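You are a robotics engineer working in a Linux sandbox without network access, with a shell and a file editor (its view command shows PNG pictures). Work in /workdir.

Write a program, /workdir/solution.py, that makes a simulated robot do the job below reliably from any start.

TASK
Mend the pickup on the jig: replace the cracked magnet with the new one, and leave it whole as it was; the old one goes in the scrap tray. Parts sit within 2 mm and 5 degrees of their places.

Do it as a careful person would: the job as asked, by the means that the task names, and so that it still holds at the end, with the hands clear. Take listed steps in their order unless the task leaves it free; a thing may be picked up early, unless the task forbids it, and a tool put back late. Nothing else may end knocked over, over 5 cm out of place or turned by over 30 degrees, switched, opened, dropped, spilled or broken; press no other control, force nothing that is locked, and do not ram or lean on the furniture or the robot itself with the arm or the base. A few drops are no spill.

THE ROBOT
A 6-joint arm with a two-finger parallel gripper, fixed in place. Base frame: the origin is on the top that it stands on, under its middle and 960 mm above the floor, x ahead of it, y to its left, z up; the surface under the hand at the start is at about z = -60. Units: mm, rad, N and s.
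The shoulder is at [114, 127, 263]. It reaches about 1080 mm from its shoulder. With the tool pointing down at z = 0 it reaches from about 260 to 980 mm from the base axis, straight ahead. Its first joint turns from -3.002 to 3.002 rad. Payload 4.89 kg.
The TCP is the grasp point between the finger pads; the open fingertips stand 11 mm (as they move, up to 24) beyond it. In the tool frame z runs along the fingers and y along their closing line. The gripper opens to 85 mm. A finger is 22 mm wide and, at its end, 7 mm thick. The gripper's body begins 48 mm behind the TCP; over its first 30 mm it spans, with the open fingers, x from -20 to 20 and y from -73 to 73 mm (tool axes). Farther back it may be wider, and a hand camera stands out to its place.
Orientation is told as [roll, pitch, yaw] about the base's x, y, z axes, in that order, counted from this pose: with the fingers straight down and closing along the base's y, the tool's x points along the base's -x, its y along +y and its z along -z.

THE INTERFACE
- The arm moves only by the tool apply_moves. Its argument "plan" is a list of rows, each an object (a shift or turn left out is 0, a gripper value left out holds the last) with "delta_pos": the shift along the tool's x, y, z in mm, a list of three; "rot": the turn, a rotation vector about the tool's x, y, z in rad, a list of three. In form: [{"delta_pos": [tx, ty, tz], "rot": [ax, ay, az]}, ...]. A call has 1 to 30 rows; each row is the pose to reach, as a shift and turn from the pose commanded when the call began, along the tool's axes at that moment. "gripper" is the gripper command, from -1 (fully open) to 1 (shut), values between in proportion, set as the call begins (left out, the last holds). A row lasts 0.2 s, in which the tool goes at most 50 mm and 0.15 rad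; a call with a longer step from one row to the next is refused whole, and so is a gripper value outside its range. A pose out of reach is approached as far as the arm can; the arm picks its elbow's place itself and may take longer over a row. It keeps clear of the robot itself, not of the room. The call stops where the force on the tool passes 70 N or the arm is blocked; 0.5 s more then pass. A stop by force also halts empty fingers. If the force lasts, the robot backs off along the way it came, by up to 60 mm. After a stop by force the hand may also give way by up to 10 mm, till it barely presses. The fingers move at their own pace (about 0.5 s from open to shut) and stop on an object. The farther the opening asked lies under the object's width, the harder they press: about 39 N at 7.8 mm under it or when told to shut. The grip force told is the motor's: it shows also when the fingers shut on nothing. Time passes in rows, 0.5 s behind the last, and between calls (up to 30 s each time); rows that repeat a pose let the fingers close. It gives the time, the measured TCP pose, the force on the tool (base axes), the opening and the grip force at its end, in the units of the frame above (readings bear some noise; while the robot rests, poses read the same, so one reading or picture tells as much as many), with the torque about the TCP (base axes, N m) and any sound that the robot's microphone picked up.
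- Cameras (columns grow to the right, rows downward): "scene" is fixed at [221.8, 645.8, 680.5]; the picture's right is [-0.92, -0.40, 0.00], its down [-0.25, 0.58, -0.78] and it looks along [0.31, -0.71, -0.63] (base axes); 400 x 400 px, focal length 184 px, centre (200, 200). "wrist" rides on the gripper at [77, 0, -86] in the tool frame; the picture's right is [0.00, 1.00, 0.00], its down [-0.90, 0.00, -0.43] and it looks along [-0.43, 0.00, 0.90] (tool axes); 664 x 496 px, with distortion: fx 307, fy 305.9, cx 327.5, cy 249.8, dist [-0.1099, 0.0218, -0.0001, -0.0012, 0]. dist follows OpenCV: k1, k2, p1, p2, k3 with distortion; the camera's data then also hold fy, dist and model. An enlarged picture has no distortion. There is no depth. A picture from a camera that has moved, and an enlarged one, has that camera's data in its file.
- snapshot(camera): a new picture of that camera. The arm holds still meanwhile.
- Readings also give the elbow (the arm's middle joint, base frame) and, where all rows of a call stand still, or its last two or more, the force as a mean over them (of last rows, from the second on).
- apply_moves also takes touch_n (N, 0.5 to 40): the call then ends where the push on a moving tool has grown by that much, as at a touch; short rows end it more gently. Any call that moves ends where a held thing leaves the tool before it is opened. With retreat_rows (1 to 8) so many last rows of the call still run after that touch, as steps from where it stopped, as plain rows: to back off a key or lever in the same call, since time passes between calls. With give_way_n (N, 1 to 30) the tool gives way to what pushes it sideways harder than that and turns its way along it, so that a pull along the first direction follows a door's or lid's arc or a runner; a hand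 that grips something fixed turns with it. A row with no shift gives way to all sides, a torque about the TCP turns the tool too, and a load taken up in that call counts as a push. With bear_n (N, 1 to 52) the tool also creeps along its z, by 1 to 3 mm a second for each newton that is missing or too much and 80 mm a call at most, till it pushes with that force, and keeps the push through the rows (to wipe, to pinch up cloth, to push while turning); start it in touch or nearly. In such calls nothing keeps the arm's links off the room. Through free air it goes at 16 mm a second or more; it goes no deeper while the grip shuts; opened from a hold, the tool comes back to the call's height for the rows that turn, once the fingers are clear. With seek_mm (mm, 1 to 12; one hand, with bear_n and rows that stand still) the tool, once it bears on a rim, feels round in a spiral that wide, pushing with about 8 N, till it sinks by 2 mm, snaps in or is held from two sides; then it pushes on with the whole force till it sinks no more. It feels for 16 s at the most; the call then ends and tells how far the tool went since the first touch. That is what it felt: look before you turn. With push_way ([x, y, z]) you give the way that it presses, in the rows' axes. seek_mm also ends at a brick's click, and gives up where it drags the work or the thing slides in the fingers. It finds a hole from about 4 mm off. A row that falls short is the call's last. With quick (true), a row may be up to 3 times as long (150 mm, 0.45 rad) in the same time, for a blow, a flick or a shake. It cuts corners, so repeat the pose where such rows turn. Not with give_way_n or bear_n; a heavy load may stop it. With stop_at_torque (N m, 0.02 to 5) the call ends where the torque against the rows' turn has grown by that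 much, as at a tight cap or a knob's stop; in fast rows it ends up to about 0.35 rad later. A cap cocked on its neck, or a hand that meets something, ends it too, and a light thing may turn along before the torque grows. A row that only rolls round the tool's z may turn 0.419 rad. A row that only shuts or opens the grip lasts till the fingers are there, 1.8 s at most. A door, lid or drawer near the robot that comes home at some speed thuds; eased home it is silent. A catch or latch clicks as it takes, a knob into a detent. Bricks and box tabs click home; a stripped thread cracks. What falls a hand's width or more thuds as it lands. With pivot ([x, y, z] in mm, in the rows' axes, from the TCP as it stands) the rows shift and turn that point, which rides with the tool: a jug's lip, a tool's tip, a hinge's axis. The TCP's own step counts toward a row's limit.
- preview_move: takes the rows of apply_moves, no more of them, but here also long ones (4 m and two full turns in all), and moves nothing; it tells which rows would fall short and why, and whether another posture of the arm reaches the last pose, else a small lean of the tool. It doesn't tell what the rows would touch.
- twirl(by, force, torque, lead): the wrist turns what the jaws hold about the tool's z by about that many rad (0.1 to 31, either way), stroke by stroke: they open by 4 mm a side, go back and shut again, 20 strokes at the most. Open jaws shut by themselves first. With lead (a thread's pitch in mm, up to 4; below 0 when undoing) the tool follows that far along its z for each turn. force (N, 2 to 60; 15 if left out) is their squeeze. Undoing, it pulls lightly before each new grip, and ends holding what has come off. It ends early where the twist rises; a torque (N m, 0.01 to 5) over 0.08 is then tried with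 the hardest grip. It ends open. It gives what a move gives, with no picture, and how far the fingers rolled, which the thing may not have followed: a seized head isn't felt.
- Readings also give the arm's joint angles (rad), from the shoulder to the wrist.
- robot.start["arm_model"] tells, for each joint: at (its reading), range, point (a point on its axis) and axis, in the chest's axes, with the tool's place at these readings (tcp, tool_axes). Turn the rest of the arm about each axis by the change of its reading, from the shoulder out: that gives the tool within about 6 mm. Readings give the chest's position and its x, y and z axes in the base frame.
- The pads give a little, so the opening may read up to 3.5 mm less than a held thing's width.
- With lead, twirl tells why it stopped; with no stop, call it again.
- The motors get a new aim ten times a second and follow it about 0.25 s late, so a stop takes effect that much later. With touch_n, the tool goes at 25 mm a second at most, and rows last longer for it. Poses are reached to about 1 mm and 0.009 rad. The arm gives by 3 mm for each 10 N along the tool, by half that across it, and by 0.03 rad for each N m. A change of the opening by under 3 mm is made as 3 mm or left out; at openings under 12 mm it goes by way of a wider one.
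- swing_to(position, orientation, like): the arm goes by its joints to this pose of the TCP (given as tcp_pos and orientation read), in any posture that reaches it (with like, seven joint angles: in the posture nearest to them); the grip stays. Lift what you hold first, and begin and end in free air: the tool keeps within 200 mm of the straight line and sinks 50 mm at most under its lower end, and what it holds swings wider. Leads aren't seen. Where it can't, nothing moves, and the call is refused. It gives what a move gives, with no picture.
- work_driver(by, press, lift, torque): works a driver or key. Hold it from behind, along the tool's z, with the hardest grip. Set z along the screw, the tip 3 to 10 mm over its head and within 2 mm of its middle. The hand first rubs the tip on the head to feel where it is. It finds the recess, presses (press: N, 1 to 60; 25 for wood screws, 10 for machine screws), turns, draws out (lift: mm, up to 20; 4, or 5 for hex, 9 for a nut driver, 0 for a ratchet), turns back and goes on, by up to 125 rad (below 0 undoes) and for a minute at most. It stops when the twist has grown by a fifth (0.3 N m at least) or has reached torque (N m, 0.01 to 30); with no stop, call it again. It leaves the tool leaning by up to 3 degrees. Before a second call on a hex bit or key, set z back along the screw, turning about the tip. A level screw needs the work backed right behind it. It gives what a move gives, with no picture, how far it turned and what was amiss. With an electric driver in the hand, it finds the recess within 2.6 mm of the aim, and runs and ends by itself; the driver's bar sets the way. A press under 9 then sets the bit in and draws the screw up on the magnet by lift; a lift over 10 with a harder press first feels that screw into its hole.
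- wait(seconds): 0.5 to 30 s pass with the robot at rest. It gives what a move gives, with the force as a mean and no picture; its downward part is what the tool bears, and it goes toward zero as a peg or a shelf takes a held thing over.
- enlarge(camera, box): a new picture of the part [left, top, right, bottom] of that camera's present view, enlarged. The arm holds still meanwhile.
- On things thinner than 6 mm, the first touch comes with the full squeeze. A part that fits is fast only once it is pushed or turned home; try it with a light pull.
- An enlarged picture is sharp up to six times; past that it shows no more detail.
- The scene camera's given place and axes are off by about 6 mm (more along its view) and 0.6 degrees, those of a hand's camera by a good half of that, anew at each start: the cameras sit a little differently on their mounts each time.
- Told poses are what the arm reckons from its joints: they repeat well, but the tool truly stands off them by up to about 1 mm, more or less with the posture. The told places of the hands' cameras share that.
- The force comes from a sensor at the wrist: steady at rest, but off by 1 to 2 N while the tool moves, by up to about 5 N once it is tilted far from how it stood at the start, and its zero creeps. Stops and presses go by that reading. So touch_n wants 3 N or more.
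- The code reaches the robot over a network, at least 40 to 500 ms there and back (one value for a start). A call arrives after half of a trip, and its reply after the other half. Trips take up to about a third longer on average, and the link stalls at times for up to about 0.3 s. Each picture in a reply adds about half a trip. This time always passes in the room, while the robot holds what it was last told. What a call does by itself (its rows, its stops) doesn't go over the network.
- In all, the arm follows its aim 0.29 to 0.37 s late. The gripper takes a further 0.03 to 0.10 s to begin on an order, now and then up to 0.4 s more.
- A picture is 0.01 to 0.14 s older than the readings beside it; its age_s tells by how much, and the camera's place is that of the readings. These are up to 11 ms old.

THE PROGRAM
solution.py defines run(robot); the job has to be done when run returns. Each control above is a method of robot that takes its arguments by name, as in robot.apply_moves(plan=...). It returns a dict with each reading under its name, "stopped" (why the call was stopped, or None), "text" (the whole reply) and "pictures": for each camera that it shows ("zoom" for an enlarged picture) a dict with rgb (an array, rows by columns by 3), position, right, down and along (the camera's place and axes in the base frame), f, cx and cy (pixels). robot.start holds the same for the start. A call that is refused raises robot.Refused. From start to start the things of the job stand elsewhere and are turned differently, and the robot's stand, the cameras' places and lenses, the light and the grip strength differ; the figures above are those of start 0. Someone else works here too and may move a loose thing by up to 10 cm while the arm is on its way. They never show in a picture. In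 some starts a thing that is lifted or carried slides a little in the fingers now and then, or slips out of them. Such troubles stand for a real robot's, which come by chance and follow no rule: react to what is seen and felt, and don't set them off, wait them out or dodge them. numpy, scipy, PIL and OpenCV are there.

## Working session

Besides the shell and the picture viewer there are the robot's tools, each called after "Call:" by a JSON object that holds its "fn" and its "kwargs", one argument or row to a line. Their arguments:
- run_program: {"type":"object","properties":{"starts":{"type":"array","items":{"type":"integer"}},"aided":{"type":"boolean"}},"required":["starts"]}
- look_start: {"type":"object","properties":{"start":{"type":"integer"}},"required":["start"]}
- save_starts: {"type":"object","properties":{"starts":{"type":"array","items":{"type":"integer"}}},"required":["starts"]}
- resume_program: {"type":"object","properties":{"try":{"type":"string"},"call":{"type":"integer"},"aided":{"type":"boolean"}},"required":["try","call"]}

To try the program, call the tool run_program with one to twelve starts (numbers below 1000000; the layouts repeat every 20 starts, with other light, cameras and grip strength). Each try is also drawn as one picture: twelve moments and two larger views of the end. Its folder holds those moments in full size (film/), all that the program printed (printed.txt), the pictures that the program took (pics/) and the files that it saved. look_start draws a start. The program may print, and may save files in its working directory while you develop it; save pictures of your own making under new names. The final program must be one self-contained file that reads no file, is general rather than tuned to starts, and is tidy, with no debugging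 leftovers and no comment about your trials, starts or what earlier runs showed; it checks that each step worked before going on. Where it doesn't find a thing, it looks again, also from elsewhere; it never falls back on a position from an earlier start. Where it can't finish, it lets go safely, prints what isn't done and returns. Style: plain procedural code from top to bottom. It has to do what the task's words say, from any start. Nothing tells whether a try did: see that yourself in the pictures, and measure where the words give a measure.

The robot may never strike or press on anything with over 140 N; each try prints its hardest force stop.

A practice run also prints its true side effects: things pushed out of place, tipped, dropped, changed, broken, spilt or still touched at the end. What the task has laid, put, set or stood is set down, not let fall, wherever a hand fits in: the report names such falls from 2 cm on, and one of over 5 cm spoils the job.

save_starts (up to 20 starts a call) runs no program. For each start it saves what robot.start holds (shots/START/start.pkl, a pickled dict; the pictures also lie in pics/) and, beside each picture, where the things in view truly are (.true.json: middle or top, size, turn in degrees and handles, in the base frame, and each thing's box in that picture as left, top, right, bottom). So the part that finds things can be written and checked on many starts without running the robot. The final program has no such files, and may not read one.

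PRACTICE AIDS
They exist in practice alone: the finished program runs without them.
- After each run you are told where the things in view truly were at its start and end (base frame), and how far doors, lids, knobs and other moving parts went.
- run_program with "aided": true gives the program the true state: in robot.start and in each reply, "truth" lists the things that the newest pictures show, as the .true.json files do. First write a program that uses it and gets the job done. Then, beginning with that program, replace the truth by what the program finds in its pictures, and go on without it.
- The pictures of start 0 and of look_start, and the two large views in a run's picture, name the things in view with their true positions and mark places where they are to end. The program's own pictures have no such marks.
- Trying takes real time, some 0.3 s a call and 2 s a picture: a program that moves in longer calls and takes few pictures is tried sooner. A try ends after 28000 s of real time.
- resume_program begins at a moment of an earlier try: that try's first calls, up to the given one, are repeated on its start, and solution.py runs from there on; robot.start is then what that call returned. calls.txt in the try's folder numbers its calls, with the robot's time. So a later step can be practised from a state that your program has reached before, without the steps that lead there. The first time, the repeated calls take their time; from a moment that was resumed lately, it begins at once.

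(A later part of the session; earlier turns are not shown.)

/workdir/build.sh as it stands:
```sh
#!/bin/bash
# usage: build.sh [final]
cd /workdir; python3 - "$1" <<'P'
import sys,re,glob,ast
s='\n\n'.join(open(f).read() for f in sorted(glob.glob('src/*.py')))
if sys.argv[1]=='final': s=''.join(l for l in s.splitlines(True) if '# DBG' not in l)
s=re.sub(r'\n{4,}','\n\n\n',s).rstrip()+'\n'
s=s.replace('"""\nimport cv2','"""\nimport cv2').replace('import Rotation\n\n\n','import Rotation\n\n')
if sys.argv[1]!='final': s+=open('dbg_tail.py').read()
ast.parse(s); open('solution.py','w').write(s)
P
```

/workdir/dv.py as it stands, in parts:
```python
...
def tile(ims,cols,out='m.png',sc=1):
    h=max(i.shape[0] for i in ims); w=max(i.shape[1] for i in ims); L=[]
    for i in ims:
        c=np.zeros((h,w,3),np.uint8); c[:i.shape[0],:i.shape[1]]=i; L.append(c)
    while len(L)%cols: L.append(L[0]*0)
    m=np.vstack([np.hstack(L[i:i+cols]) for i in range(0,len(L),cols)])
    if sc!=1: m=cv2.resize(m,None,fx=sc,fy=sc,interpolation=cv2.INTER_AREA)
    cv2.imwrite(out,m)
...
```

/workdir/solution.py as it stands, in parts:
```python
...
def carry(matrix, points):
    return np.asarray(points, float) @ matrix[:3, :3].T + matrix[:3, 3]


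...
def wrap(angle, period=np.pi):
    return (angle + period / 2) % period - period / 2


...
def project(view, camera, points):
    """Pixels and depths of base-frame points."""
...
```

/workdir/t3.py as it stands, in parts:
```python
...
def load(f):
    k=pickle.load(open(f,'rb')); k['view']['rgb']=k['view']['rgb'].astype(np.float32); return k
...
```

```bash
cd /workdir && cat dbg_tail.py collect_tail.py show_k.py t2.py t3.py after_drop.py
```

```text
np.set_printoptions(suppress=True, linewidth=200)
KEPT = []


def dbg(*a):
    with open("log.txt", "a") as f:
        print(*a, file=f)


def keep(kind, job, view, name, guess):
    import pickle
    KEPT.append(kind)
    v = dict(view); v["rgb"] = np.clip(np.rint(view["rgb"]), 0, 255).astype(np.uint8)
    pickle.dump(dict(kind=kind, view=v, name=name, guess=guess, mount=job["mount"], hand=job["hand"], jig=job.get("jig"), bench=job["bench"]), open(f"k{len(KEPT):03d}_{kind}.pkl", "wb"))


DROP_RATE = 0.6
_move, DROPS = move, {}


def move(job, target, step=40.0, touch=None):
    robot, held = job["robot"], job["held"]
    if DROP_RATE and "truth" in robot.start and held and not touch and step > 4.0:
        if "rng" not in DROPS:
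            DROPS["rng"] = np.random.default_rng(int(np.asarray(robot.start["pictures"]["wrist"]["rgb"]).sum()) % 100000)
        rng, name = DROPS["rng"], held["part"]["name"]
        key = name, name in job["tried"]
        far = apart(job["aim"], target)
        if key not in DROPS and rng.random() < DROP_RATE * (1.0 if far > 10 else 0.3):
            DROPS[key] = True
            a, b = euler_values(job["aim"]), euler_values(target)
            f = rng.uniform(0.0, 1.0)
            if far > 10:
                reach = min(1.0, 60.0 / far)
                f = f * reach if apart(job["aim"], job["jig"]) < apart(target, job["jig"]) else 1 - f * reach
            _move(job, euler_pose(a + (b - a) * f), step)
            dbg("DROP", name, np.round(six(inv(job["jig"]) @ job["hand"] @ held["pose"]), 2))
            still = [{"delta_pos": [0.0, 0.0, 0.0], "rot": [0.0, 0.0, 0.0]}]
            robot.apply_moves(plan=still * 3, gripper=float(1 - 2 * (held["width"] + 8) / 85))
            robot.apply_moves(plan=[{"delta_pos": [0.0, 0.0, 0.0], "rot": [0.0, 0.0, 0.0]}])
            job["width"] = held["width"] + 8
            job["held"] = None
            job["places"][name] = levelled(job["hand"] @ held["pose"], job["bench"])
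            raise Mishap(f"the {name} was let fall for the test")
    return _move(job, target, step, touch)

DROP_RATE = 0.0
NAMES = {"cover": "pickup cover"}


def truth_of(job, name):
    r = job["robot"].snapshot(camera="wrist")
    T = r["truth"]
    T = T if isinstance(T, list) else T.get("things", T)
    for t in T:
        if t["name"] == NAMES.get(name, name):
            return t
    dbg("truth?", str(r["truth"])[:1500])


def run(robot):
    job = {"robot": robot, "held": None, "bench": BENCH_GUESS, "mount": np.eye(4), "places": {}, "seats": {},
           "tried": set(), "bad spots": [], "lens": as_view(robot.start["pictures"]["wrist"])}
    note(job, robot.start)
    job["aim"], job["camera"] = job["hand"], inv(job["hand"]) @ job["lens"]["told"]
    dbg(str(robot.start["truth"])[:1500])
    find_pickup(job); find_spare_and_tray(job)
    def cycle(part):
        L, W, H = part["size"]
        at = lay_out(job, part)
        form = {**part, "roll": 1.45 if part is COVER else 1.25}
        take(job, part, at); lift(job); set_down(job, free_spot(job, form))
        at = job["places"][part["name"]]
        for k in range(1, 5):
            try:
                roll_over(job, form, levelled(at, job["bench"]))
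            except Mishap as m:
                print(m); let_go(job)
            point = np.r_[at[:2, 3], job["bench"] + 10.0]
            travel(job, viewpoint(job, point + [25, -15, 0], SIDEWAYS, 200.0))
            above = close_up(job, point + [25, -15, 0], 185.0)
            t = truth_of(job, part["name"]); dbg("truth", k, t)
            c = t.get("middle", t.get("centre"))
            h = 2 * (c[2] + 60.0)
            side = abs(h - W) < abs(h - H)
            form = {**part, "size": (L, H, W) if side else (L, W, H), "by_ends": True, "roll": 1.45 if part is COVER and not side else 1.25}
            at = pose(c[0], c[1], job["bench"], rz=wrap(np.radians(t.get("turn_deg", t.get("turn", 0)) or 0)))
            label = f"{part['name']}|{k}|{'side' if side else 'flat'}"
            keep("form", job, above, label, at)
            for by_ends in (False, True):
                keep("form", job, view_over_grip(job, form, at, by_ends, 55.0), label, at)
            keep("form", job, overview(job, at[0, 3] + 50, at[1, 3] - 30), label, at)
            job["places"][part["name"]] = at
            if part is NEW_MAGNET and k == 2:
                break
    take_cover_off(job)
    take_coil_off(job, CREAM_COIL)
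    take_coil_off(job, BLACK_COIL)
    for part in (BLACK_COIL, CREAM_COIL, COVER, NEW_MAGNET):
        try:
            map_bench(job)
            cycle(part)
        except Mishap as m:
            print(m); let_go(job)
import sys,pickle,glob,numpy as np,cv2,dv
G={}; exec(open('solution.py').read(),G)
P={p['name']:p for p in G['PARTS']}
P.update({p['name']+' on edge':p['on edge'] for p in G['PARTS'] if 'on edge' in p})
ims=[]
for f in sys.argv[3:]:
    k=pickle.load(open(f,'rb')); v=k['view']; v['rgb']=v['rgb'].astype(np.float32)
    cam=v['told']@k['mount']
    if k['kind'] in('above','wide','map'):
        im=np.clip(v['rgb'],0,255).astype(np.uint8)[:,:,::-1].copy(); cv2.putText(im,f.replace('runs/','')+' '+k['name'],(3,18),0,0.6,(0,255,255),2); ims.append(im)
    else: ims.append(dv.overlay(G,v,cam,k['guess'],P[k['name']]['edges'],txt=f.replace('runs/','')))
dv.tile(ims,int(sys.argv[1]),sc=float(sys.argv[2]))
import sys,glob,pickle,time,numpy as np,multiprocessing as mp,cv2
cv2.setNumThreads(1)
import solution as S
P={p['name']:p for p in S.PARTS}
def load(f):
    k=pickle.load(open(f,'rb')); k['view']['rgb']=k['view']['rgb'].astype(np.float32); return k
def one(fs):
    ks=[load(f) for f in fs]; k=ks[0]; job={'mount':k['mount'],'bench':k['bench']}
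    part=P[k['name'].replace(' on edge','')]; t=time.time()
    out=f"{fs[0][5:-10]} {k['name']:10s} old={np.round(S.six(k['guess'])[[0,1,2,5]],1)}"
    for form in [part]+([part['on edge']] if 'on edge' in part else []):
        l,g=S.guess_from_above(job,form,k['view'],k['guess'])
        out+=f" | {l:.2f}"
        if l>0.3:
            a,at=S.fit_in_depth(job,form,[q['view'] for q in ks],g)
            out+=f" ag {a:.2f} "+('' if at is None else f"d={S.apart(at,k['guess']):.1f} h={np.round(S.corner_heights(job,form,at)[[0,1,2,3]],1)}")
    return out+f" {time.time()-t:.1f}s"
if __name__=='__main__':
    T=[]
    for d in sys.argv[1:]:
        fs=sorted(glob.glob(d+'/k*_loose.pkl')); T+=[fs[i:i+3] for i in range(0,len(fs)-2,3)]
    with mp.Pool() as p:
        for o in p.imap(one,T): print(o)
import sys,glob,pickle,re,numpy as np,multiprocessing as mp,cv2
cv2.setNumThreads(1)
import solution as S
S.on_bench=lambda job,at:True
P={p['name']:p for p in S.PARTS}
def load(f):
    k=pickle.load(open(f,'rb')); k['view']['rgb']=k['view']['rgb'].astype(np.float32); return k
def one(f):
    k=load(f); job={'mount':k['mount'],'bench':k['bench']}; part=P[k['name']]
    if NAME and k['name']!=NAME: return None
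    out=f"{f[5:-10]} {k['name']} at={np.round(k['guess'][:2,3])}"
    for form in [part]+([part['on edge']] if 'on edge' in part else []):
        l,g=S.guess_from_above(job,form,k['view'],k['guess'])
        out+=f" | {l:.2f} {'' if g is None else np.round(S.six(g)[[0,1,2,5]],1)}"
    return out
NAME=sys.argv[1]
if __name__=='__main__':
    T=[]
    for d in sys.argv[3:]:
        T+=sorted(glob.glob(d+'/k*_above.pkl'),key=lambda f:int(re.search(r'/k(\d+)',f)[1]))[:int(sys.argv[2])]
    with mp.Pool() as p:
        for o in p.imap(one,T):
            if o: print(o)
import glob,pickle,subprocess,sys,re
fs=[]
for d in sys.argv[1:]:
    L=[l for l in open(d+'/log.txt') if not l.startswith('  move')]
    ab=sorted(glob.glob(d+'/k*_above.pkl')); n=0; want=False
    for l in L:
        if l.startswith('DROP') or 'left the fingers' in l: want=True; print(d[5:],l.strip())
        if l.startswith('loose'):
            if want: fs.append(ab[n]); print('    ',ab[n][-14:],re.sub(r'\s+',' ',l.replace('array',''))[:150])
            want=False; n+=1
subprocess.run(['python3','show_k.py','4','0.55']+fs)
```

```bash
cd /workdir && ls shots | head -30; ls shots/0 shots/0/pics; cat shots/0/pics/*scene*.true.json | head -120; ls runs | tail -30
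```

```text
0
1
10
11
12
13
14
15
16
17
18
19
2
3
4
5
6
7
8
9
shots/0:
pics
start.pkl

shots/0/pics:
000_scene.json
000_scene.png
000_scene.true.json
000_wrist.json
000_wrist.png
000_wrist.true.json
{"time_s": 0.0, "things": [{"name": "new magnet", "centre": [453.0, 242.0, -57.0], "size": [57.0, 12.0, 5.0], "yaw": -118.0, "tilt": 0, "foot_top_z": [-60.0, -55.0], "box": [181, 260, 193, 269]}, {"name": "pickup cover", "centre": [555.0, 160.0, -30.0], "size": [70.0, 40.0, 18.0], "yaw": 180.0, "tilt": 0, "foot_top_z": [-39.0, -21.0], "box": [167, 234, 184, 246]}, {"name": "hum scrap", "top": [334.0, 122.0, -56.0], "size": [104.0, 84.0], "yaw": -158.0}, {"name": "sponge", "centre": [540.0, -100.0, -44.0], "corners": [[501.0, -137.0, -57.0], [589.0, -122.0, -57.0], [579.0, -63.0, -57.0], [491.0, -78.0, -43.0]], "top_z": -28.0, "box": [191, 203, 208, 216]}, {"name": "maple offcut", "centre": [360.0, -120.0, -50.0], "size": [160.0, 60.0, 20.0], "yaw": 180.0, "tilt": 0, "foot_top_z": [-60.0, -40.0], "box": [215, 209, 245, 226]}, {"name": "scrap tray", "centre": [334.0, 122.0, -46.0], "size": [110.0, 90.0, 28.0], "yaw": -158.0, "tilt": 0, "foot_top_z": [-60.0, -32.0], "box": [209, 241, 234, 261]}, {"name": "pickup chart", "centre": [655.0, 32.0, -32.0], "size": [180.0, 129.0, 55.0], "yaw": 180.0, "tilt": 0, "foot_top_z": [-60.0, -4.0], "box": [152, 203, 191, 233]}, {"name": "open tin of wax", "centre": [480.0, -240.0, -52.0], "size": [74.0, 74.0, 15.0], "yaw": 180.0, "tilt": 0, "foot_top_z": [-60.0, -45.0], "box": [211, 195, 223, 204]}, {"name": "rewound cream pickup", "centre": [701.0, -113.0, -51.0], "size": [84.0, 37.0, 17.0], "yaw": 174.0, "tilt": 0, "foot_top_z": [-60.0, -43.0], "box": [171, 199, 183, 206]}, {"name": "masking tape", "centre": [360.0, -340.0, -47.0], "size":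 [112.0, 112.0, 25.0], "yaw": 180.0, "tilt": 0, "foot_top_z": [-60.0, -35.0], "box": [230, 189, 248, 202]}, {"name": "magnet rest", "centre": [705.0, 200.0, -53.0], "size": [72.0, 36.0, 13.0], "yaw": 180.0, "tilt": 0, "foot_top_z": [-60.0, -47.0], "box": [138, 234, 154, 244]}]}014_start0
015_start1
015_start2
015_start3
015_start5
016_start3
017_start10
017_start11
017_start12
017_start17
017_start3
017_start4
017_start6
017_start7
017_start8
017_start9
018_start13
018_start14
018_start15
018_start16
018_start17
018_start3
019_start16
019_start17
020_start0
020_start13
020_start14
020_start18
020_start2
020_start3
```

```bash
cd /workdir && python3 - <<'P'
s=open('collect_tail.py').read()
s=s.replace('''rz=wrap(np.radians(t.get("turn_deg", t.get("turn", 0)) or 0)))''','''rz=wrap(np.radians(t["yaw"])))''')
s=s.replace('''            c = t.get("middle", t.get("centre"))
            h = 2 * (c[2] + 60.0)
''','''            c = t["centre"]
            h = t["foot_top_z"][1] - t["foot_top_z"][0]
''')
open('collect_tail.py','w').write(s)
P
./build.sh; cat collect_tail.py >> solution.py; python3 -c "import solution"; grep -h "truth\|black coil\|cream coil" runs/020_start3/printed.txt | head; ls runs/020_start3 | head -50; cat runs/020_start3/pics/000_wrist.true.json 2>/dev/null | head -c 1500
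```

```text
Trying to take the black coil off: the black coil was let fall for the test.
Trying to take the black coil off: the black coil is not in sight.
Trying to take the black coil off: the black coil is not in sight.
Trying to take the black coil off: the black coil is not in sight.
Trying to take the black coil off: the black coil is not in sight.
Trying to take the black coil off: the black coil is not in sight.
Not done: take the black coil off; measure the magnet's seat; put the cracked magnet in the scrap tray; put the new magnet in; put the black coil back; put the cream coil back; click the cover on; see that the cracked magnet is still in the tray.
calls.txt
film
film.png
k001_map.pkl
k002_wide.pkl
k003_above.pkl
k004_loose.pkl
k005_loose.pkl
k006_loose.pkl
k007_map.pkl
k008_seated.pkl
k009_map.pkl
k010_seated.pkl
k011_map.pkl
k012_seated.pkl
k013_map.pkl
k014_seated.pkl
k015_above.pkl
k016_wide.pkl
k017_above.pkl
k018_wide.pkl
k019_wide.pkl
k020_wide.pkl
k021_wide.pkl
k022_map.pkl
k023_seated.pkl
k024_above.pkl
k025_wide.pkl
k026_above.pkl
k027_wide.pkl
k028_wide.pkl
k029_wide.pkl
k030_wide.pkl
k031_map.pkl
k032_seated.pkl
k033_above.pkl
k034_wide.pkl
k035_above.pkl
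k036_wide.pkl
k037_wide.pkl
k038_wide.pkl
k039_wide.pkl
k040_map.pkl
k041_seated.pkl
k042_above.pkl
k043_wide.pkl
k044_above.pkl
k045_wide.pkl
k046_wide.pkl
k047_wide.pkl
```

Call:
{"fn": "run_program", "kwargs": {
  "starts": [3,14],
  "aided": true
}}

```text
start 3: the program crashed; ended at 804 s after 372 calls; force stops 0; side effects: none; picture: runs/021_start3/film.png
truly, at the start (base frame, mm): new magnet middle [619.0, 92.0, -50.0], turned 32.0 degrees; pickup cover middle [555.0, 110.0, -30.0], turned 180.0 degrees; hum scrap top [390.0, 99.0, -56.0], turned -166.0 degrees; scrap tray middle [390.0, 99.0, -46.0], turned -166.0 degrees; magnet rest middle [705.0, 150.0, -53.0], turned 180.0 degrees; pickup chart middle [655.0, -18.0, -32.0], turned 180.0 degrees
truly, at the end (base frame, mm): new magnet middle [619.0, 92.0, -50.0], turned 32.0 degrees; black coil middle [662.0, 201.0, -54.0], turned -179.0 degrees; cream coil middle [556.0, 204.0, -54.0], turned 180.0 degrees; pickup cover middle [791.0, 149.0, -51.0], turned 180.0 degrees; cracked magnet middle [555.0, 110.0, -36.0], turned 180.0 degrees; hum scrap top [390.0, 99.0, -56.0], turned -166.0 degrees; magnet rest middle [705.0, 150.0, -53.0], turned 180.0 degrees; tone knob middle [963.0, 7.0, -4.0], turned to 140.0 degrees (shut 0.0, open 280.0); pickup chart middle [655.0, -18.0, -32.0], turned 180.0 degrees; guitar body middle [1075.0, 140.0, -31.0], turned -168.0 degrees; rewound cream pickup middle [701.0, -163.0, -51.0], turned 174.0 degrees; solder reel middle [810.0, -240.0, -45.0], turned 180.0 degrees; sponge middle [540.0, -150.0, -44.0]; iron stand middle [970.0, -263.0, -34.0], turned 180.0 degrees; scrap tray middle [390.0, 99.0, -46.0], turned -166.0 degrees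; soldering iron cord middle [954.0, -269.0, -55.0]
truly, parts that move: tone knob turns from 0 (shut) to 280 (open) degrees: 140 at the start, 140 to 140 on the way, 140 at the end; volume knob turns from 0 (shut) to 280 (open) degrees: 140 at the start, 140 to 140 on the way, 140 at the end; pickup switch turns from -24 (shut) to 24 (open) degrees: 0 at the start, 0 to 0 on the way, 0 at the end; temperature dial turns from 0 (shut) to 180 (open) degrees: 0 at the start, 0 to 0 on the way, 0 at the end
Traceback (most recent call last):
  File "solution.py", line 1344, in run
    cycle(part)
    ~~~~~^^^^^^
  File "solution.py", line 1322, in cycle
    travel(job, viewpoint(job, point + [25, -15, 0], SIDEWAYS, 200.0))
    ~~~~~~^^^^^^^^^^^^^^^^^^^^^^^^^^^^^^^^^^^^^^^^^^^^^^^^^^^^^^^^^^^^
  File "solution.py", line 435, in travel
    move(job, target)
    ~~~~^^^^^^^^^^^^^
  File "solution.py", line 1287, in move
    return _move(job, target, step, touch)
  File "solution.py", line 395, in move
    reading = job["robot"].apply_moves(plan=plan, **({"touch_n": touch} if touch else {}))
Refused: row 1 steps farther than a row can; nothing moved

start 14: the program ran to its end; ended at 1298 s after 539 calls; force stops 0; side effects: hum cover on the floor; picture: runs/021_start14/film.png
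truly, at the start (base frame, mm): new magnet middle [869.0, 153.0, -57.0], turned 101.0 degrees; pickup cover middle [655.0, 60.0, -30.0], turned 180.0 degrees; hum scrap top [492.0, 53.0, -56.0], turned 178.0 degrees; scrap tray middle [492.0, 53.0, -46.0], turned 178.0 degrees; magnet rest middle [805.0, 100.0, -53.0], turned 180.0 degrees; pickup chart middle [755.0, -69.0, -32.0], turned 180.0 degrees; sponge middle [640.0, -200.0, -44.0]
truly, at the end (base frame, mm): new magnet middle [655.0, 126.0, -57.0], turned -179.0 degrees; black coil middle [552.0, 150.0, -54.0], turned -180.0 degrees; cream coil middle [742.0, 156.0, -54.0], turned -179.0 degrees; pickup cover middle [689.0, 254.0, -951.0], turned -69.0 degrees; cracked magnet middle [655.0, 60.0, -36.0], turned 180.0 degrees; hum scrap top [492.0, 53.0, -56.0], turned 178.0 degrees; pickup chart middle [755.0, -69.0, -32.0], turned 180.0 degrees; magnet rest middle [805.0, 100.0, -53.0], turned 180.0 degrees; scrap tray middle [492.0, 53.0, -46.0], turned 178.0 degrees; sponge middle [640.0, -200.0, -44.0]; rewound cream pickup middle [801.0, -213.0, -51.0], turned 174.0 degrees; tone knob middle [1063.0, -43.0, -4.0], turned to 140.0 degrees (shut 0.0, open 280.0); maple offcut middle [460.0, -220.0, -50.0], turned 180.0 degrees
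truly, parts that move: tone knob turns from 0 (shut) to 280 (open) degrees: 140 at the start, 140 to 140 on the way, 140 at the end; volume knob turns from 0 (shut) to 280 (open) degrees: 140 at the start, 140 to 140 on the way, 140 at the end; pickup switch turns from -24 (shut) to 24 (open) degrees: 0 at the start, 0 to 0 on the way, 0 at the end
```

```bash
cd /workdir && for d in runs/021_start3 runs/021_start14; do echo $d; cat $d/printed.txt; grep -v '^  move' $d/log.txt | tail -n +2 | cut -c1-260 | tail -60; done; tail -12 runs/021_start3/log.txt | cut -c1-220
```

```text
runs/021_start3
Traceback (most recent call last):
  File "solution.py", line 1344, in run
    cycle(part)
    ~~~~~^^^^^^
  File "solution.py", line 1322, in cycle
    travel(job, viewpoint(job, point + [25, -15, 0], SIDEWAYS, 200.0))
    ~~~~~~^^^^^^^^^^^^^^^^^^^^^^^^^^^^^^^^^^^^^^^^^^^^^^^^^^^^^^^^^^^^
  File "solution.py", line 435, in travel
    move(job, target)
    ~~~~^^^^^^^^^^^^^
  File "solution.py", line 1287, in move
    return _move(job, target, step, touch)
  File "solution.py", line 395, in move
    reading = job["robot"].apply_moves(plan=plan, **({"touch_n": touch} if touch else {}))
Refused: row 1 steps farther than a row can; nothing moved
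jig 0.9767557 [557.922 107.222 -60.529  -0.     -0.      0.002] 0.9181818181818182
calib [-2.7346 -1.7323 -0.9221  0.0068  0.0001  0.0046 -2.504   3.2445 -0.0048] [555.411 110.461 -59.8     0.      0.     -0.003] [0.7  0.63 0.68 0.91 0.66]
seek new magnet [(0.99, array([619.2,  91.7,   0.6])), (0.85, array([595.4,  39.2,  -0. ])), (0.81, array([612.9,  29.2,  -0.7]))]
loose new magnet [(0.83, array([618.7 ,  92.2 , -53.79,  -0.05,   0.21,   0.56])), (0.64, array([557.76, 129.08, -53.45,  -0.51,  -0.05,  -0.03]))]
      True 0.91 (array([618.371,  92.623, -52.326,   0.055,   0.273,   0.543]), array([13.6, 15.1, -0.2,  1.3]))
tray [391.41 100.46 -59.8    0.     0.     0.24] [120.78273773  94.1038208 ]
seated cover [-0.334 -0.13  -0.    -0.    -0.    -0.002] 0.77
set down cover [507.72  35.58 -59.8    0.     0.    -0.  ] 0.19999604838485396
seated cream coil [-0.306 -0.047 -0.     0.    -0.    -0.001] 0.97
set down cream coil [555.55 165.46 -59.8    0.     0.    -0.  ] 0.09999870336606165
seated black coil [-0.383  0.036 -0.    -0.     0.    -0.001] 1.0
set down black coil [555.63 197.96 -59.8    0.     0.    -0.  ] -0.20000253846549043
loose black coil [(0.99, array([556.23, 197.79, -60.36,   0.01,   0.01,  -0.  ]))]
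      True 1.0 (array([556.416, 197.905, -59.954,   0.013,  -0.012,  -0.001]), array([-0.7, -0.4,  0.1,  0.4]))
ways [(0.0, True, 0.0), (0.02, True, -7.0), (0.02, True, 7.0), (0.06, False, 0.0)]
set down black coil [660.62 192.69 -59.8    0.     0.    -0.  ] -0.09999999999999432
rolled black coil 0.6664240634812018
truth 1 {'name': 'black coil', 'centre': [661.0, 195.0, -51.0], 'size': [65.0, 18.0, 11.0], 'yaw': 180.0, 'tilt': 90, 'foot_top_z': [-60.0, -42.0]}
rolled black coil 0.3500744611508537
truth 2 {'name': 'black coil', 'centre': [662.0, 196.0, -54.0], 'size': [65.0, 18.0, 11.0], 'yaw': -179.0, 'tilt': 180, 'foot_top_z': [-60.0, -49.0]}
rolled black coil 0.8671793273772082
truth 3 {'name': 'black coil', 'centre': [662.0, 199.0, -51.0], 'size': [65.0, 18.0, 11.0], 'yaw': -179.0, 'tilt': 90, 'foot_top_z': [-60.0, -42.0]}
rolled black coil 0.24038197905746728
truth 4 {'name': 'black coil', 'centre': [662.0, 201.0, -54.0], 'size': [65.0, 18.0, 11.0], 'yaw': -179.0, 'tilt': 0, 'foot_top_z': [-60.0, -49.0]}
loose cream coil [(1.0, array([556.25, 166.51, -60.38,   0.05,   0.01,  -0.  ]))]
      True 0.99 (array([556.29 , 166.14 , -60.491,   0.02 ,  -0.002,  -0.003]), array([-0.9, -0.6, -0.8, -0.5]))
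ways [(0.0, True, 0.0), (0.02, True, -7.0), (0.02, True, 7.0), (0.05, False, 0.0)]
set down cream coil [555.63 197.96 -59.8    0.     0.    -0.  ] -0.19999999999999574
rolled cream coil -0.6537629124966884
truth 1 {'name': 'cream coil', 'centre': [555.0, 200.0, -51.0], 'size': [65.0, 18.0, 11.0], 'yaw': 180.0, 'tilt': 90, 'foot_top_z': [-60.0, -42.0]}
rolled cream coil 0.4126201848889437
truth 2 {'name': 'cream coil', 'centre': [555.0, 202.0, -54.0], 'size': [65.0, 18.0, 11.0], 'yaw': 180.0, 'tilt': 180, 'foot_top_z': [-60.0, -49.0]}
rolled cream coil 1.3635566243053816
truth 3 {'name': 'cream coil', 'centre': [556.0, 202.0, -51.0], 'size': [65.0, 18.0, 11.0], 'yaw': 180.0, 'tilt': 90, 'foot_top_z': [-60.0, -42.0]}
rolled cream coil 0.23797778253146618
truth 4 {'name': 'cream coil', 'centre': [556.0, 204.0, -54.0], 'size': [65.0, 18.0, 11.0], 'yaw': 180.0, 'tilt': 0, 'foot_top_z': [-60.0, -49.0]}
loose cover [(1.0, array([508.69,  36.03, -59.35,  -0.01,  -0.01,  -0.  ]))]
      True 1.0 (array([508.728,  36.125, -60.498,  -0.009,   0.001,  -0.005]), array([-0.5, -0.8, -0.6, -0.9]))
ways [(0.0, False, 0.0), (0.02, False, -6.0), (0.02, False, 6.0), (0.04, False, -12.0)]
set down cover [790.43 117.36 -59.8    0.     0.    -0.  ] 0.20000000000000284
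rolled cover 13.058666077025435
runs/021_start14
jig 0.9982149 [653.16   60.332 -51.206   0.     -0.      0.001] 0.990909090909091
calib [ 1.0107 -0.655   8.5945  0.0005  0.0036 -0.0038  1.8021 -0.2274  0.0046] [654.962  60.107 -59.9     0.      0.      0.006] [0.75 0.98 0.72 0.98 0.75]
seek new magnet [(1.0, array([867.5, 155.1,  -1.4])), (0.81, array([692.5, -12.4,  -0.2])), (0.8, array([735. , -21.1,   0.2]))]
loose new magnet [(1.0, array([867.94, 153.43, -60.8 ,  -0.12,   0.04,  -1.38])), (0.36, array([871.94, 154.54, -67.68,   0.04,  -0.03,   1.76]))]
      True 0.87 (array([868.641, 153.408, -59.846,   0.03 ,  -0.014,  -1.376]), array([ 0.1,  0.5, -0.3,  0. ]))
tray [494.96  52.11 -59.9    0.     0.     0.  ] [118.  92.]
seated cover [-0.518 -0.329 -0.    -0.     0.    -0.   ] 0.82
set down cover [607.91 -15.18 -59.9    0.     0.     0.01] 0.09999460125905557
seated cream coil [-0.36   0.171 -0.     0.    -0.    -0.004] 0.94
set down cream coil [654.63 115.11 -59.9    0.     0.     0.01] -2.2719967773809913e-06
seated black coil [-0.243 -0.105 -0.    -0.    -0.    -0.002] 1.0
set down black coil [792.47  58.43 -59.9    0.     0.     0.01] -2.5398321312763983e-06
loose black coil [(1.0, array([792.02,  58.37, -60.56,  -0.  ,   0.  ,   0.  ]))]
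      True 1.0 (array([792.086,  58.584, -60.254,   0.015,  -0.003,   0.005]), array([-0.6, -0.3, -0.4, -0.1]))
ways [(0.0, True, 0.0), (0.02, True, -7.0), (0.02, True, 7.0), (0.05, False, 0.0)]
set down black coil [549.48 139.48 -59.9    0.     0.     0.01] 1.2999999999999972
rolled black coil -0.4105852115546398
truth 1 {'name': 'black coil', 'centre': [551.0, 142.0, -51.0], 'size': [65.0, 18.0, 11.0], 'yaw': 180.0, 'tilt': 90, 'foot_top_z': [-60.0, -42.0]}
rolled black coil 0.14935514174088382
truth 2 {'name': 'black coil', 'centre': [551.0, 144.0, -54.0], 'size': [65.0, 18.0, 11.0], 'yaw': 180.0, 'tilt': 180, 'foot_top_z': [-60.0, -49.0]}
rolled black coil 0.8320243880658325
truth 3 {'name': 'black coil', 'centre': [551.0, 147.0, -51.0], 'size': [65.0, 18.0, 11.0], 'yaw': -180.0, 'tilt': 90, 'foot_top_z': [-60.0, -42.0]}
rolled black coil 0.13213458872935036
truth 4 {'name': 'black coil', 'centre': [552.0, 150.0, -54.0], 'size': [65.0, 18.0, 11.0], 'yaw': -180.0, 'tilt': 0, 'foot_top_z': [-60.0, -49.0]}
loose cream coil [(0.99, array([654.38, 116.4 , -60.33,   0.08,   0.  ,   0.02]))]
      True 1.0 (array([654.457, 115.569, -59.649,   0.013,  -0.005,   0.018]), array([-0. ,  0.2,  0.3,  0.5]))
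ways [(0.0, True, 0.0), (0.02, True, -7.0), (0.02, True, 7.0), (0.05, False, 0.0)]
set down cream coil [739.45 145.61 -59.9    0.     0.     0.01] 0.30000000000000426
rolled cream coil 0.6333324309657087
truth 1 {'name': 'cream coil', 'centre': [740.0, 149.0, -51.0], 'size': [65.0, 18.0, 11.0], 'yaw': -180.0, 'tilt': 90, 'foot_top_z': [-60.0, -42.0]}
rolled cream coil 0.05327553810614205
truth 2 {'name': 'cream coil', 'centre': [741.0, 150.0, -54.0], 'size': [65.0, 18.0, 11.0], 'yaw': -179.0, 'tilt': 180, 'foot_top_z': [-60.0, -49.0]}
rolled cream coil 0.7530859440426667
truth 3 {'name': 'cream coil', 'centre': [742.0, 153.0, -51.0], 'size': [65.0, 18.0, 11.0], 'yaw': -179.0, 'tilt': 90, 'foot_top_z': [-60.0, -42.0]}
rolled cream coil 0.11357769405037033
truth 4 {'name': 'cream coil', 'centre': [742.0, 156.0, -54.0], 'size': [65.0, 18.0, 11.0], 'yaw': -179.0, 'tilt': 0, 'foot_top_z': [-60.0, -49.0]}
loose cover [(1.0, array([608.22, -15.04, -59.45,  -0.  ,  -0.03,   0.01]))]
      True 0.98 (array([607.884, -14.947, -60.401,  -0.009,  -0.004,   0.009]), array([-0.5, -0.8, -0.2, -0.5]))
ways [(0.0, False, 0.0), (0.02, False, -6.0), (0.02, False, 6.0), (0.04, False, -12.0)]
set down cover [654.53 132.61 -59.9    0.     0.     0.01] -0.09999999999999432
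rolled cover 0.33178777363875156
truth 1 {'name': 'pickup cover', 'centre': [655.0, 164.0, -51.0], 'size': [70.0, 40.0, 18.0], 'yaw': -179.0, 'tilt': 180, 'foot_top_z': [-60.0, -42.0]}
rolled cover 4.652540540117599
truth 2 {'name': 'pickup cover', 'centre': [656.0, 166.0, -40.0], 'size': [70.0, 40.0, 18.0], 'yaw': -179.0, 'tilt': 90, 'foot_top_z': [-60.0, -19.0]}
rolled cover 0.4280565798909848
truth 3 {'name': 'pickup cover', 'centre': [656.0, 170.0, -51.0], 'size': [70.0, 40.0, 18.0], 'yaw': -179.0, 'tilt': 0, 'foot_top_z': [-60.0, -42.0]}
rolled cover 0.9147693301284718
truth 4 {'name': 'pickup cover', 'centre': [689.0, 254.0, -951.0], 'size': [70.0, 40.0, 18.0], 'yaw': -69.0, 'tilt': 0, 'foot_top_z': [-960.0, -942.0]}
loose new magnet [(1.0, array([868.59, 153.66, -58.63,  -0.1 ,  -0.14,  -1.37])), (0.36, array([872.1 , 154.59, -67.92,   0.01,  -0.02,   1.76]))]
      True 0.78 (array([868.808, 153.454, -60.081,   0.039,  -0.021,  -1.376]), array([-0.2,  0.3, -0.7, -0.2]))
ways [(0.0, False, 0.0), (0.02, False, -6.0), (0.02, False, 6.0), (0.04, False, -12.0)]
floor 0.07500000000000284
set down new magnet [654.59 122.61 -59.9    0.     0.     0.01] 0.07500000000000284
rolled new magnet 0.22041122434787042
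truth 1 {'name': 'new magnet', 'centre': [655.0, 124.0, -54.0], 'size': [57.0, 12.0, 5.0], 'yaw': -180.0, 'tilt': 90, 'foot_top_z': [-60.0, -47.0]}
rolled new magnet 0.08050105539795283
truth 2 {'name': 'new magnet', 'centre': [655.0, 126.0, -57.0], 'size': [57.0, 12.0, 5.0], 'yaw': -179.0, 'tilt': 180, 'foot_top_z': [-60.0, -55.0]}
  move [790.234  98.936  25.2     0.     -0.4     1.568] -> [790.7, 99.4, 25.5] [0.002, -0.4, 1.567] [0.2, -1.4, -0.3] 79.2 None 775.4 []
  move [790.234  98.936  -7.326   0.     -0.4     1.568] -> [790.4, 98.8, -7.3] [0.002, -0.398, 1.567] [0.3, -1.2, 0.1] 79.2 None 777.2 []
  move [790.279 112.566 -39.563   0.     -0.4     1.568] -> [790.0, 112.2, -39.4] [0.002, -0.398, 1.567] [0.7, -1.4, -0.1] 79.2 None 781.6 []
  move [790.279 112.566 -11.563  -0.     -0.4     1.568] -> [790.1, 112.8, -11.8] [0.002, -0.4, 1.567] [0.7, -1.4, -1.0] 70.6 None 786.2 []
  move [790.552 128.449 -20.659   0.001   1.05    1.567] -> [790.8, 128.1, -19.9] [-0.021, 1.049, 1.55] [-5.2, -1.0, 4.8] 70.6 None 790.4 []
  move [790.626 128.345 -27.659  -0.006   1.05    1.562] -> [790.8, 128.1, -19.8] [-0.017, 1.049, 1.552] [-3.3, -0.9, 3.3] 70.6 stopped in row 2: the force on the tool changed by as much a 791.5 []
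  move [790.626 128.345 -17.8    -0.006   1.05    1.562] -> [790.8, 128.1, -18.7] [-0.005, 1.051, 1.564] [-1.8, 0.6, 0.7] 70.6 None 792.7 []
  move [790.626 128.345 -37.659  -0.006   1.05    1.562] -> [790.7, 128.1, -19.6] [-0.01, 1.049, 1.558] [-4.6, -0.4, 3.6] 70.6 stopped in row 5: the force on the tool changed by as much a 794.3 []
rolled cover 13.058666077025435
  move [790.626 128.345   6.4    -0.006   1.05    1.562] -> [790.7, 128.1, 6.1] [-0.012, 1.049, 1.558] [-1.8, 0.2, 0.8] 80.3 None 798.1 []
  move [790.648 128.271  46.31   -0.008   1.049   1.561] -> [790.6, 128.4, 45.9] [-0.012, 1.049, 1.558] [-2.3, 0.1, 1.2] 80.3 None 799.9 []
  move [815.198  57.098  43.673   0.      0.325  -1.571] -> [795.7, 109.6, 45.3] [-0.004, 0.859, 0.754] [-1.3, -1.2, 1.9] 85.3 None 803.6 []
```

```bash
cd /workdir && cat dv.py; cat > show_f.py <<'P'
import sys,pickle,numpy as np,cv2,dv
ims=[]
for f in sys.argv[3:]:
    k=pickle.load(open(f,'rb')); im=k['view']['rgb'][:,:,::-1].copy()
    cv2.putText(im,f.replace('runs/','')[:-9]+' '+k['name'],(3,18),0,0.6,(0,255,255),2); ims.append(im)
dv.tile(ims,int(sys.argv[1]),sc=float(sys.argv[2]))
P
ls runs/021_start3/*form* | wc -l; python3 show_f.py 4 0.7 $(ls runs/021_start3/*form* | head -12)
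```

```text
import json,glob,cv2,numpy as np
def loadpic(f):
    p=json.load(open(f[:-4]+'.json')); p['rgb']=cv2.imread(f)[:,:,::-1].copy(); return p
def tile(ims,cols,out='m.png',sc=1):
    h=max(i.shape[0] for i in ims); w=max(i.shape[1] for i in ims); L=[]
    for i in ims:
        c=np.zeros((h,w,3),np.uint8); c[:i.shape[0],:i.shape[1]]=i; L.append(c)
    while len(L)%cols: L.append(L[0]*0)
    m=np.vstack([np.hstack(L[i:i+cols]) for i in range(0,len(L),cols)])
    if sc!=1: m=cv2.resize(m,None,fx=sc,fy=sc,interpolation=cv2.INTER_AREA)
    cv2.imwrite(out,m)
def overlay(G,view,cam,thing,edges,reach=0.8,txt=None):
    f=G['find_edges'](view,cam,thing,edges,reach); g=G['edge_gaps'](view,cam,thing,f)
    im=np.clip(view['rgb'],0,255).astype(np.uint8)[:,:,::-1].copy()
    m=f['pixel']+f['across']*(g*f['scale'])[:,None]
    for q,gg,w in zip(m,g,f['weight']):
        cv2.circle(im,(int(q[0]*8),int(q[1]*8)),10,(0,255,0) if abs(gg)<0.25 and w>0.2 else (0,0,255),-1,cv2.LINE_AA,3)
    if txt: cv2.putText(im,txt,(3,18),0,0.6,(0,255,255),2)
    return im
32
```

View /workdir/m.png

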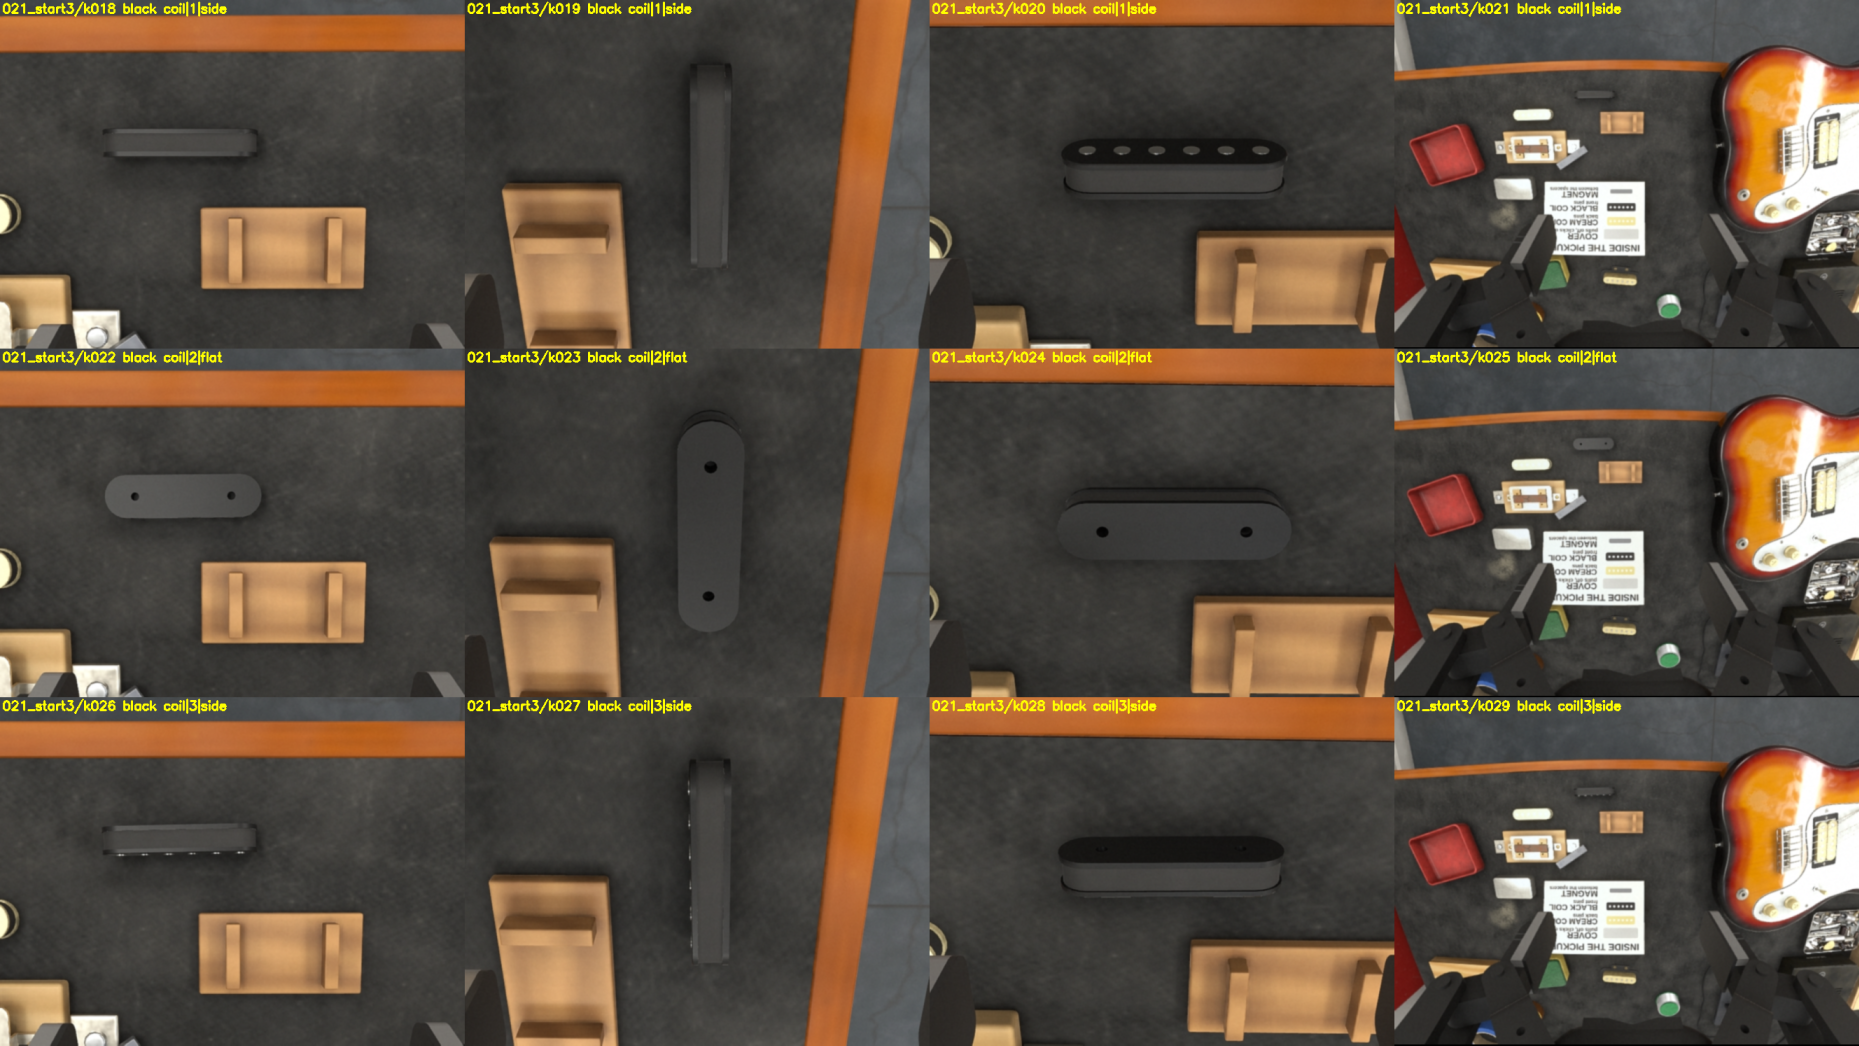

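```bash
cd /workdir && F=($(ls runs/021_start14/*form*)); echo ${#F[@]}; python3 show_f.py 6 0.48 ${F[0]} ${F[1]} ${F[2]} ${F[4]} ${F[5]} ${F[6]} ${F[16]} ${F[17]} ${F[18]} ${F[20]} ${F[21]} ${F[22]} ${F[24]} ${F[25]} ${F[26]} ${F[32]} ${F[33]} ${F[34]} ${F[36]} ${F[37]} ${F[38]} ${F[48]} ${F[49]} ${F[50]}
```

```text
56
```

View /workdir/m.png

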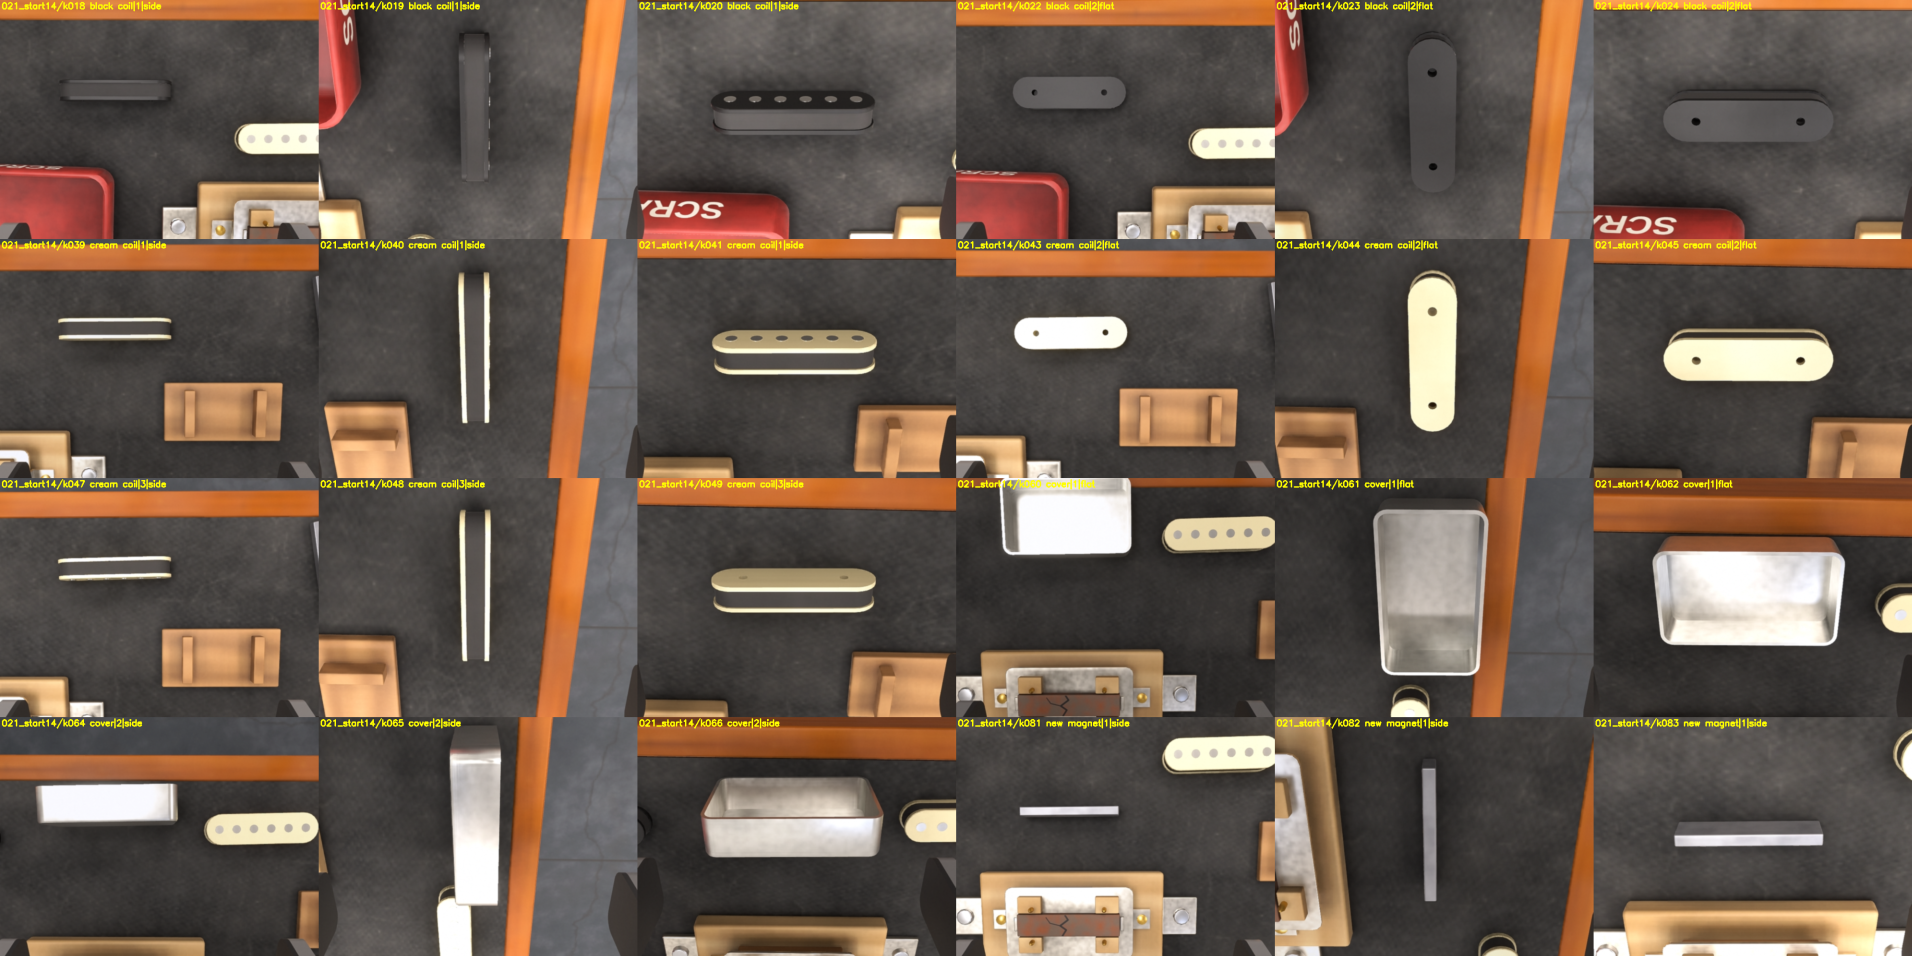

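```bash
cd /workdir && cat > zoomf.py <<'P'
import sys,pickle,numpy as np,cv2,dv
import solution as S
ims=[]
for f in sys.argv[2:]:
    k=pickle.load(open(f,'rb')); v=k['view']; v['rgb']=v['rgb'].astype(np.float32)
    cam=v['told']@k['mount']
    p=S.project(v,cam,S.carry(k['guess'],[0,0,10.]))[0]
    im=cv2.getRectSubPix(v['rgb'],(340,340),(float(p[0]),float(p[1])))
    if 'black' in k['name']: im=(im-np.median(im))*3+110
    im=np.clip(im,0,255).astype(np.uint8)[:,:,::-1].copy()
    ims.append(cv2.resize(im,None,fx=1.4,fy=1.4))
dv.tile(ims,int(sys.argv[1]))
P
./build.sh; python3 zoomf.py 4 runs/021_start3/k018* runs/021_start3/k019* runs/021_start3/k020* runs/021_start3/k022* runs/021_start14/k018* runs/021_start14/k019* runs/021_start14/k039* runs/021_start14/k041*
```

```text
(no output)
```

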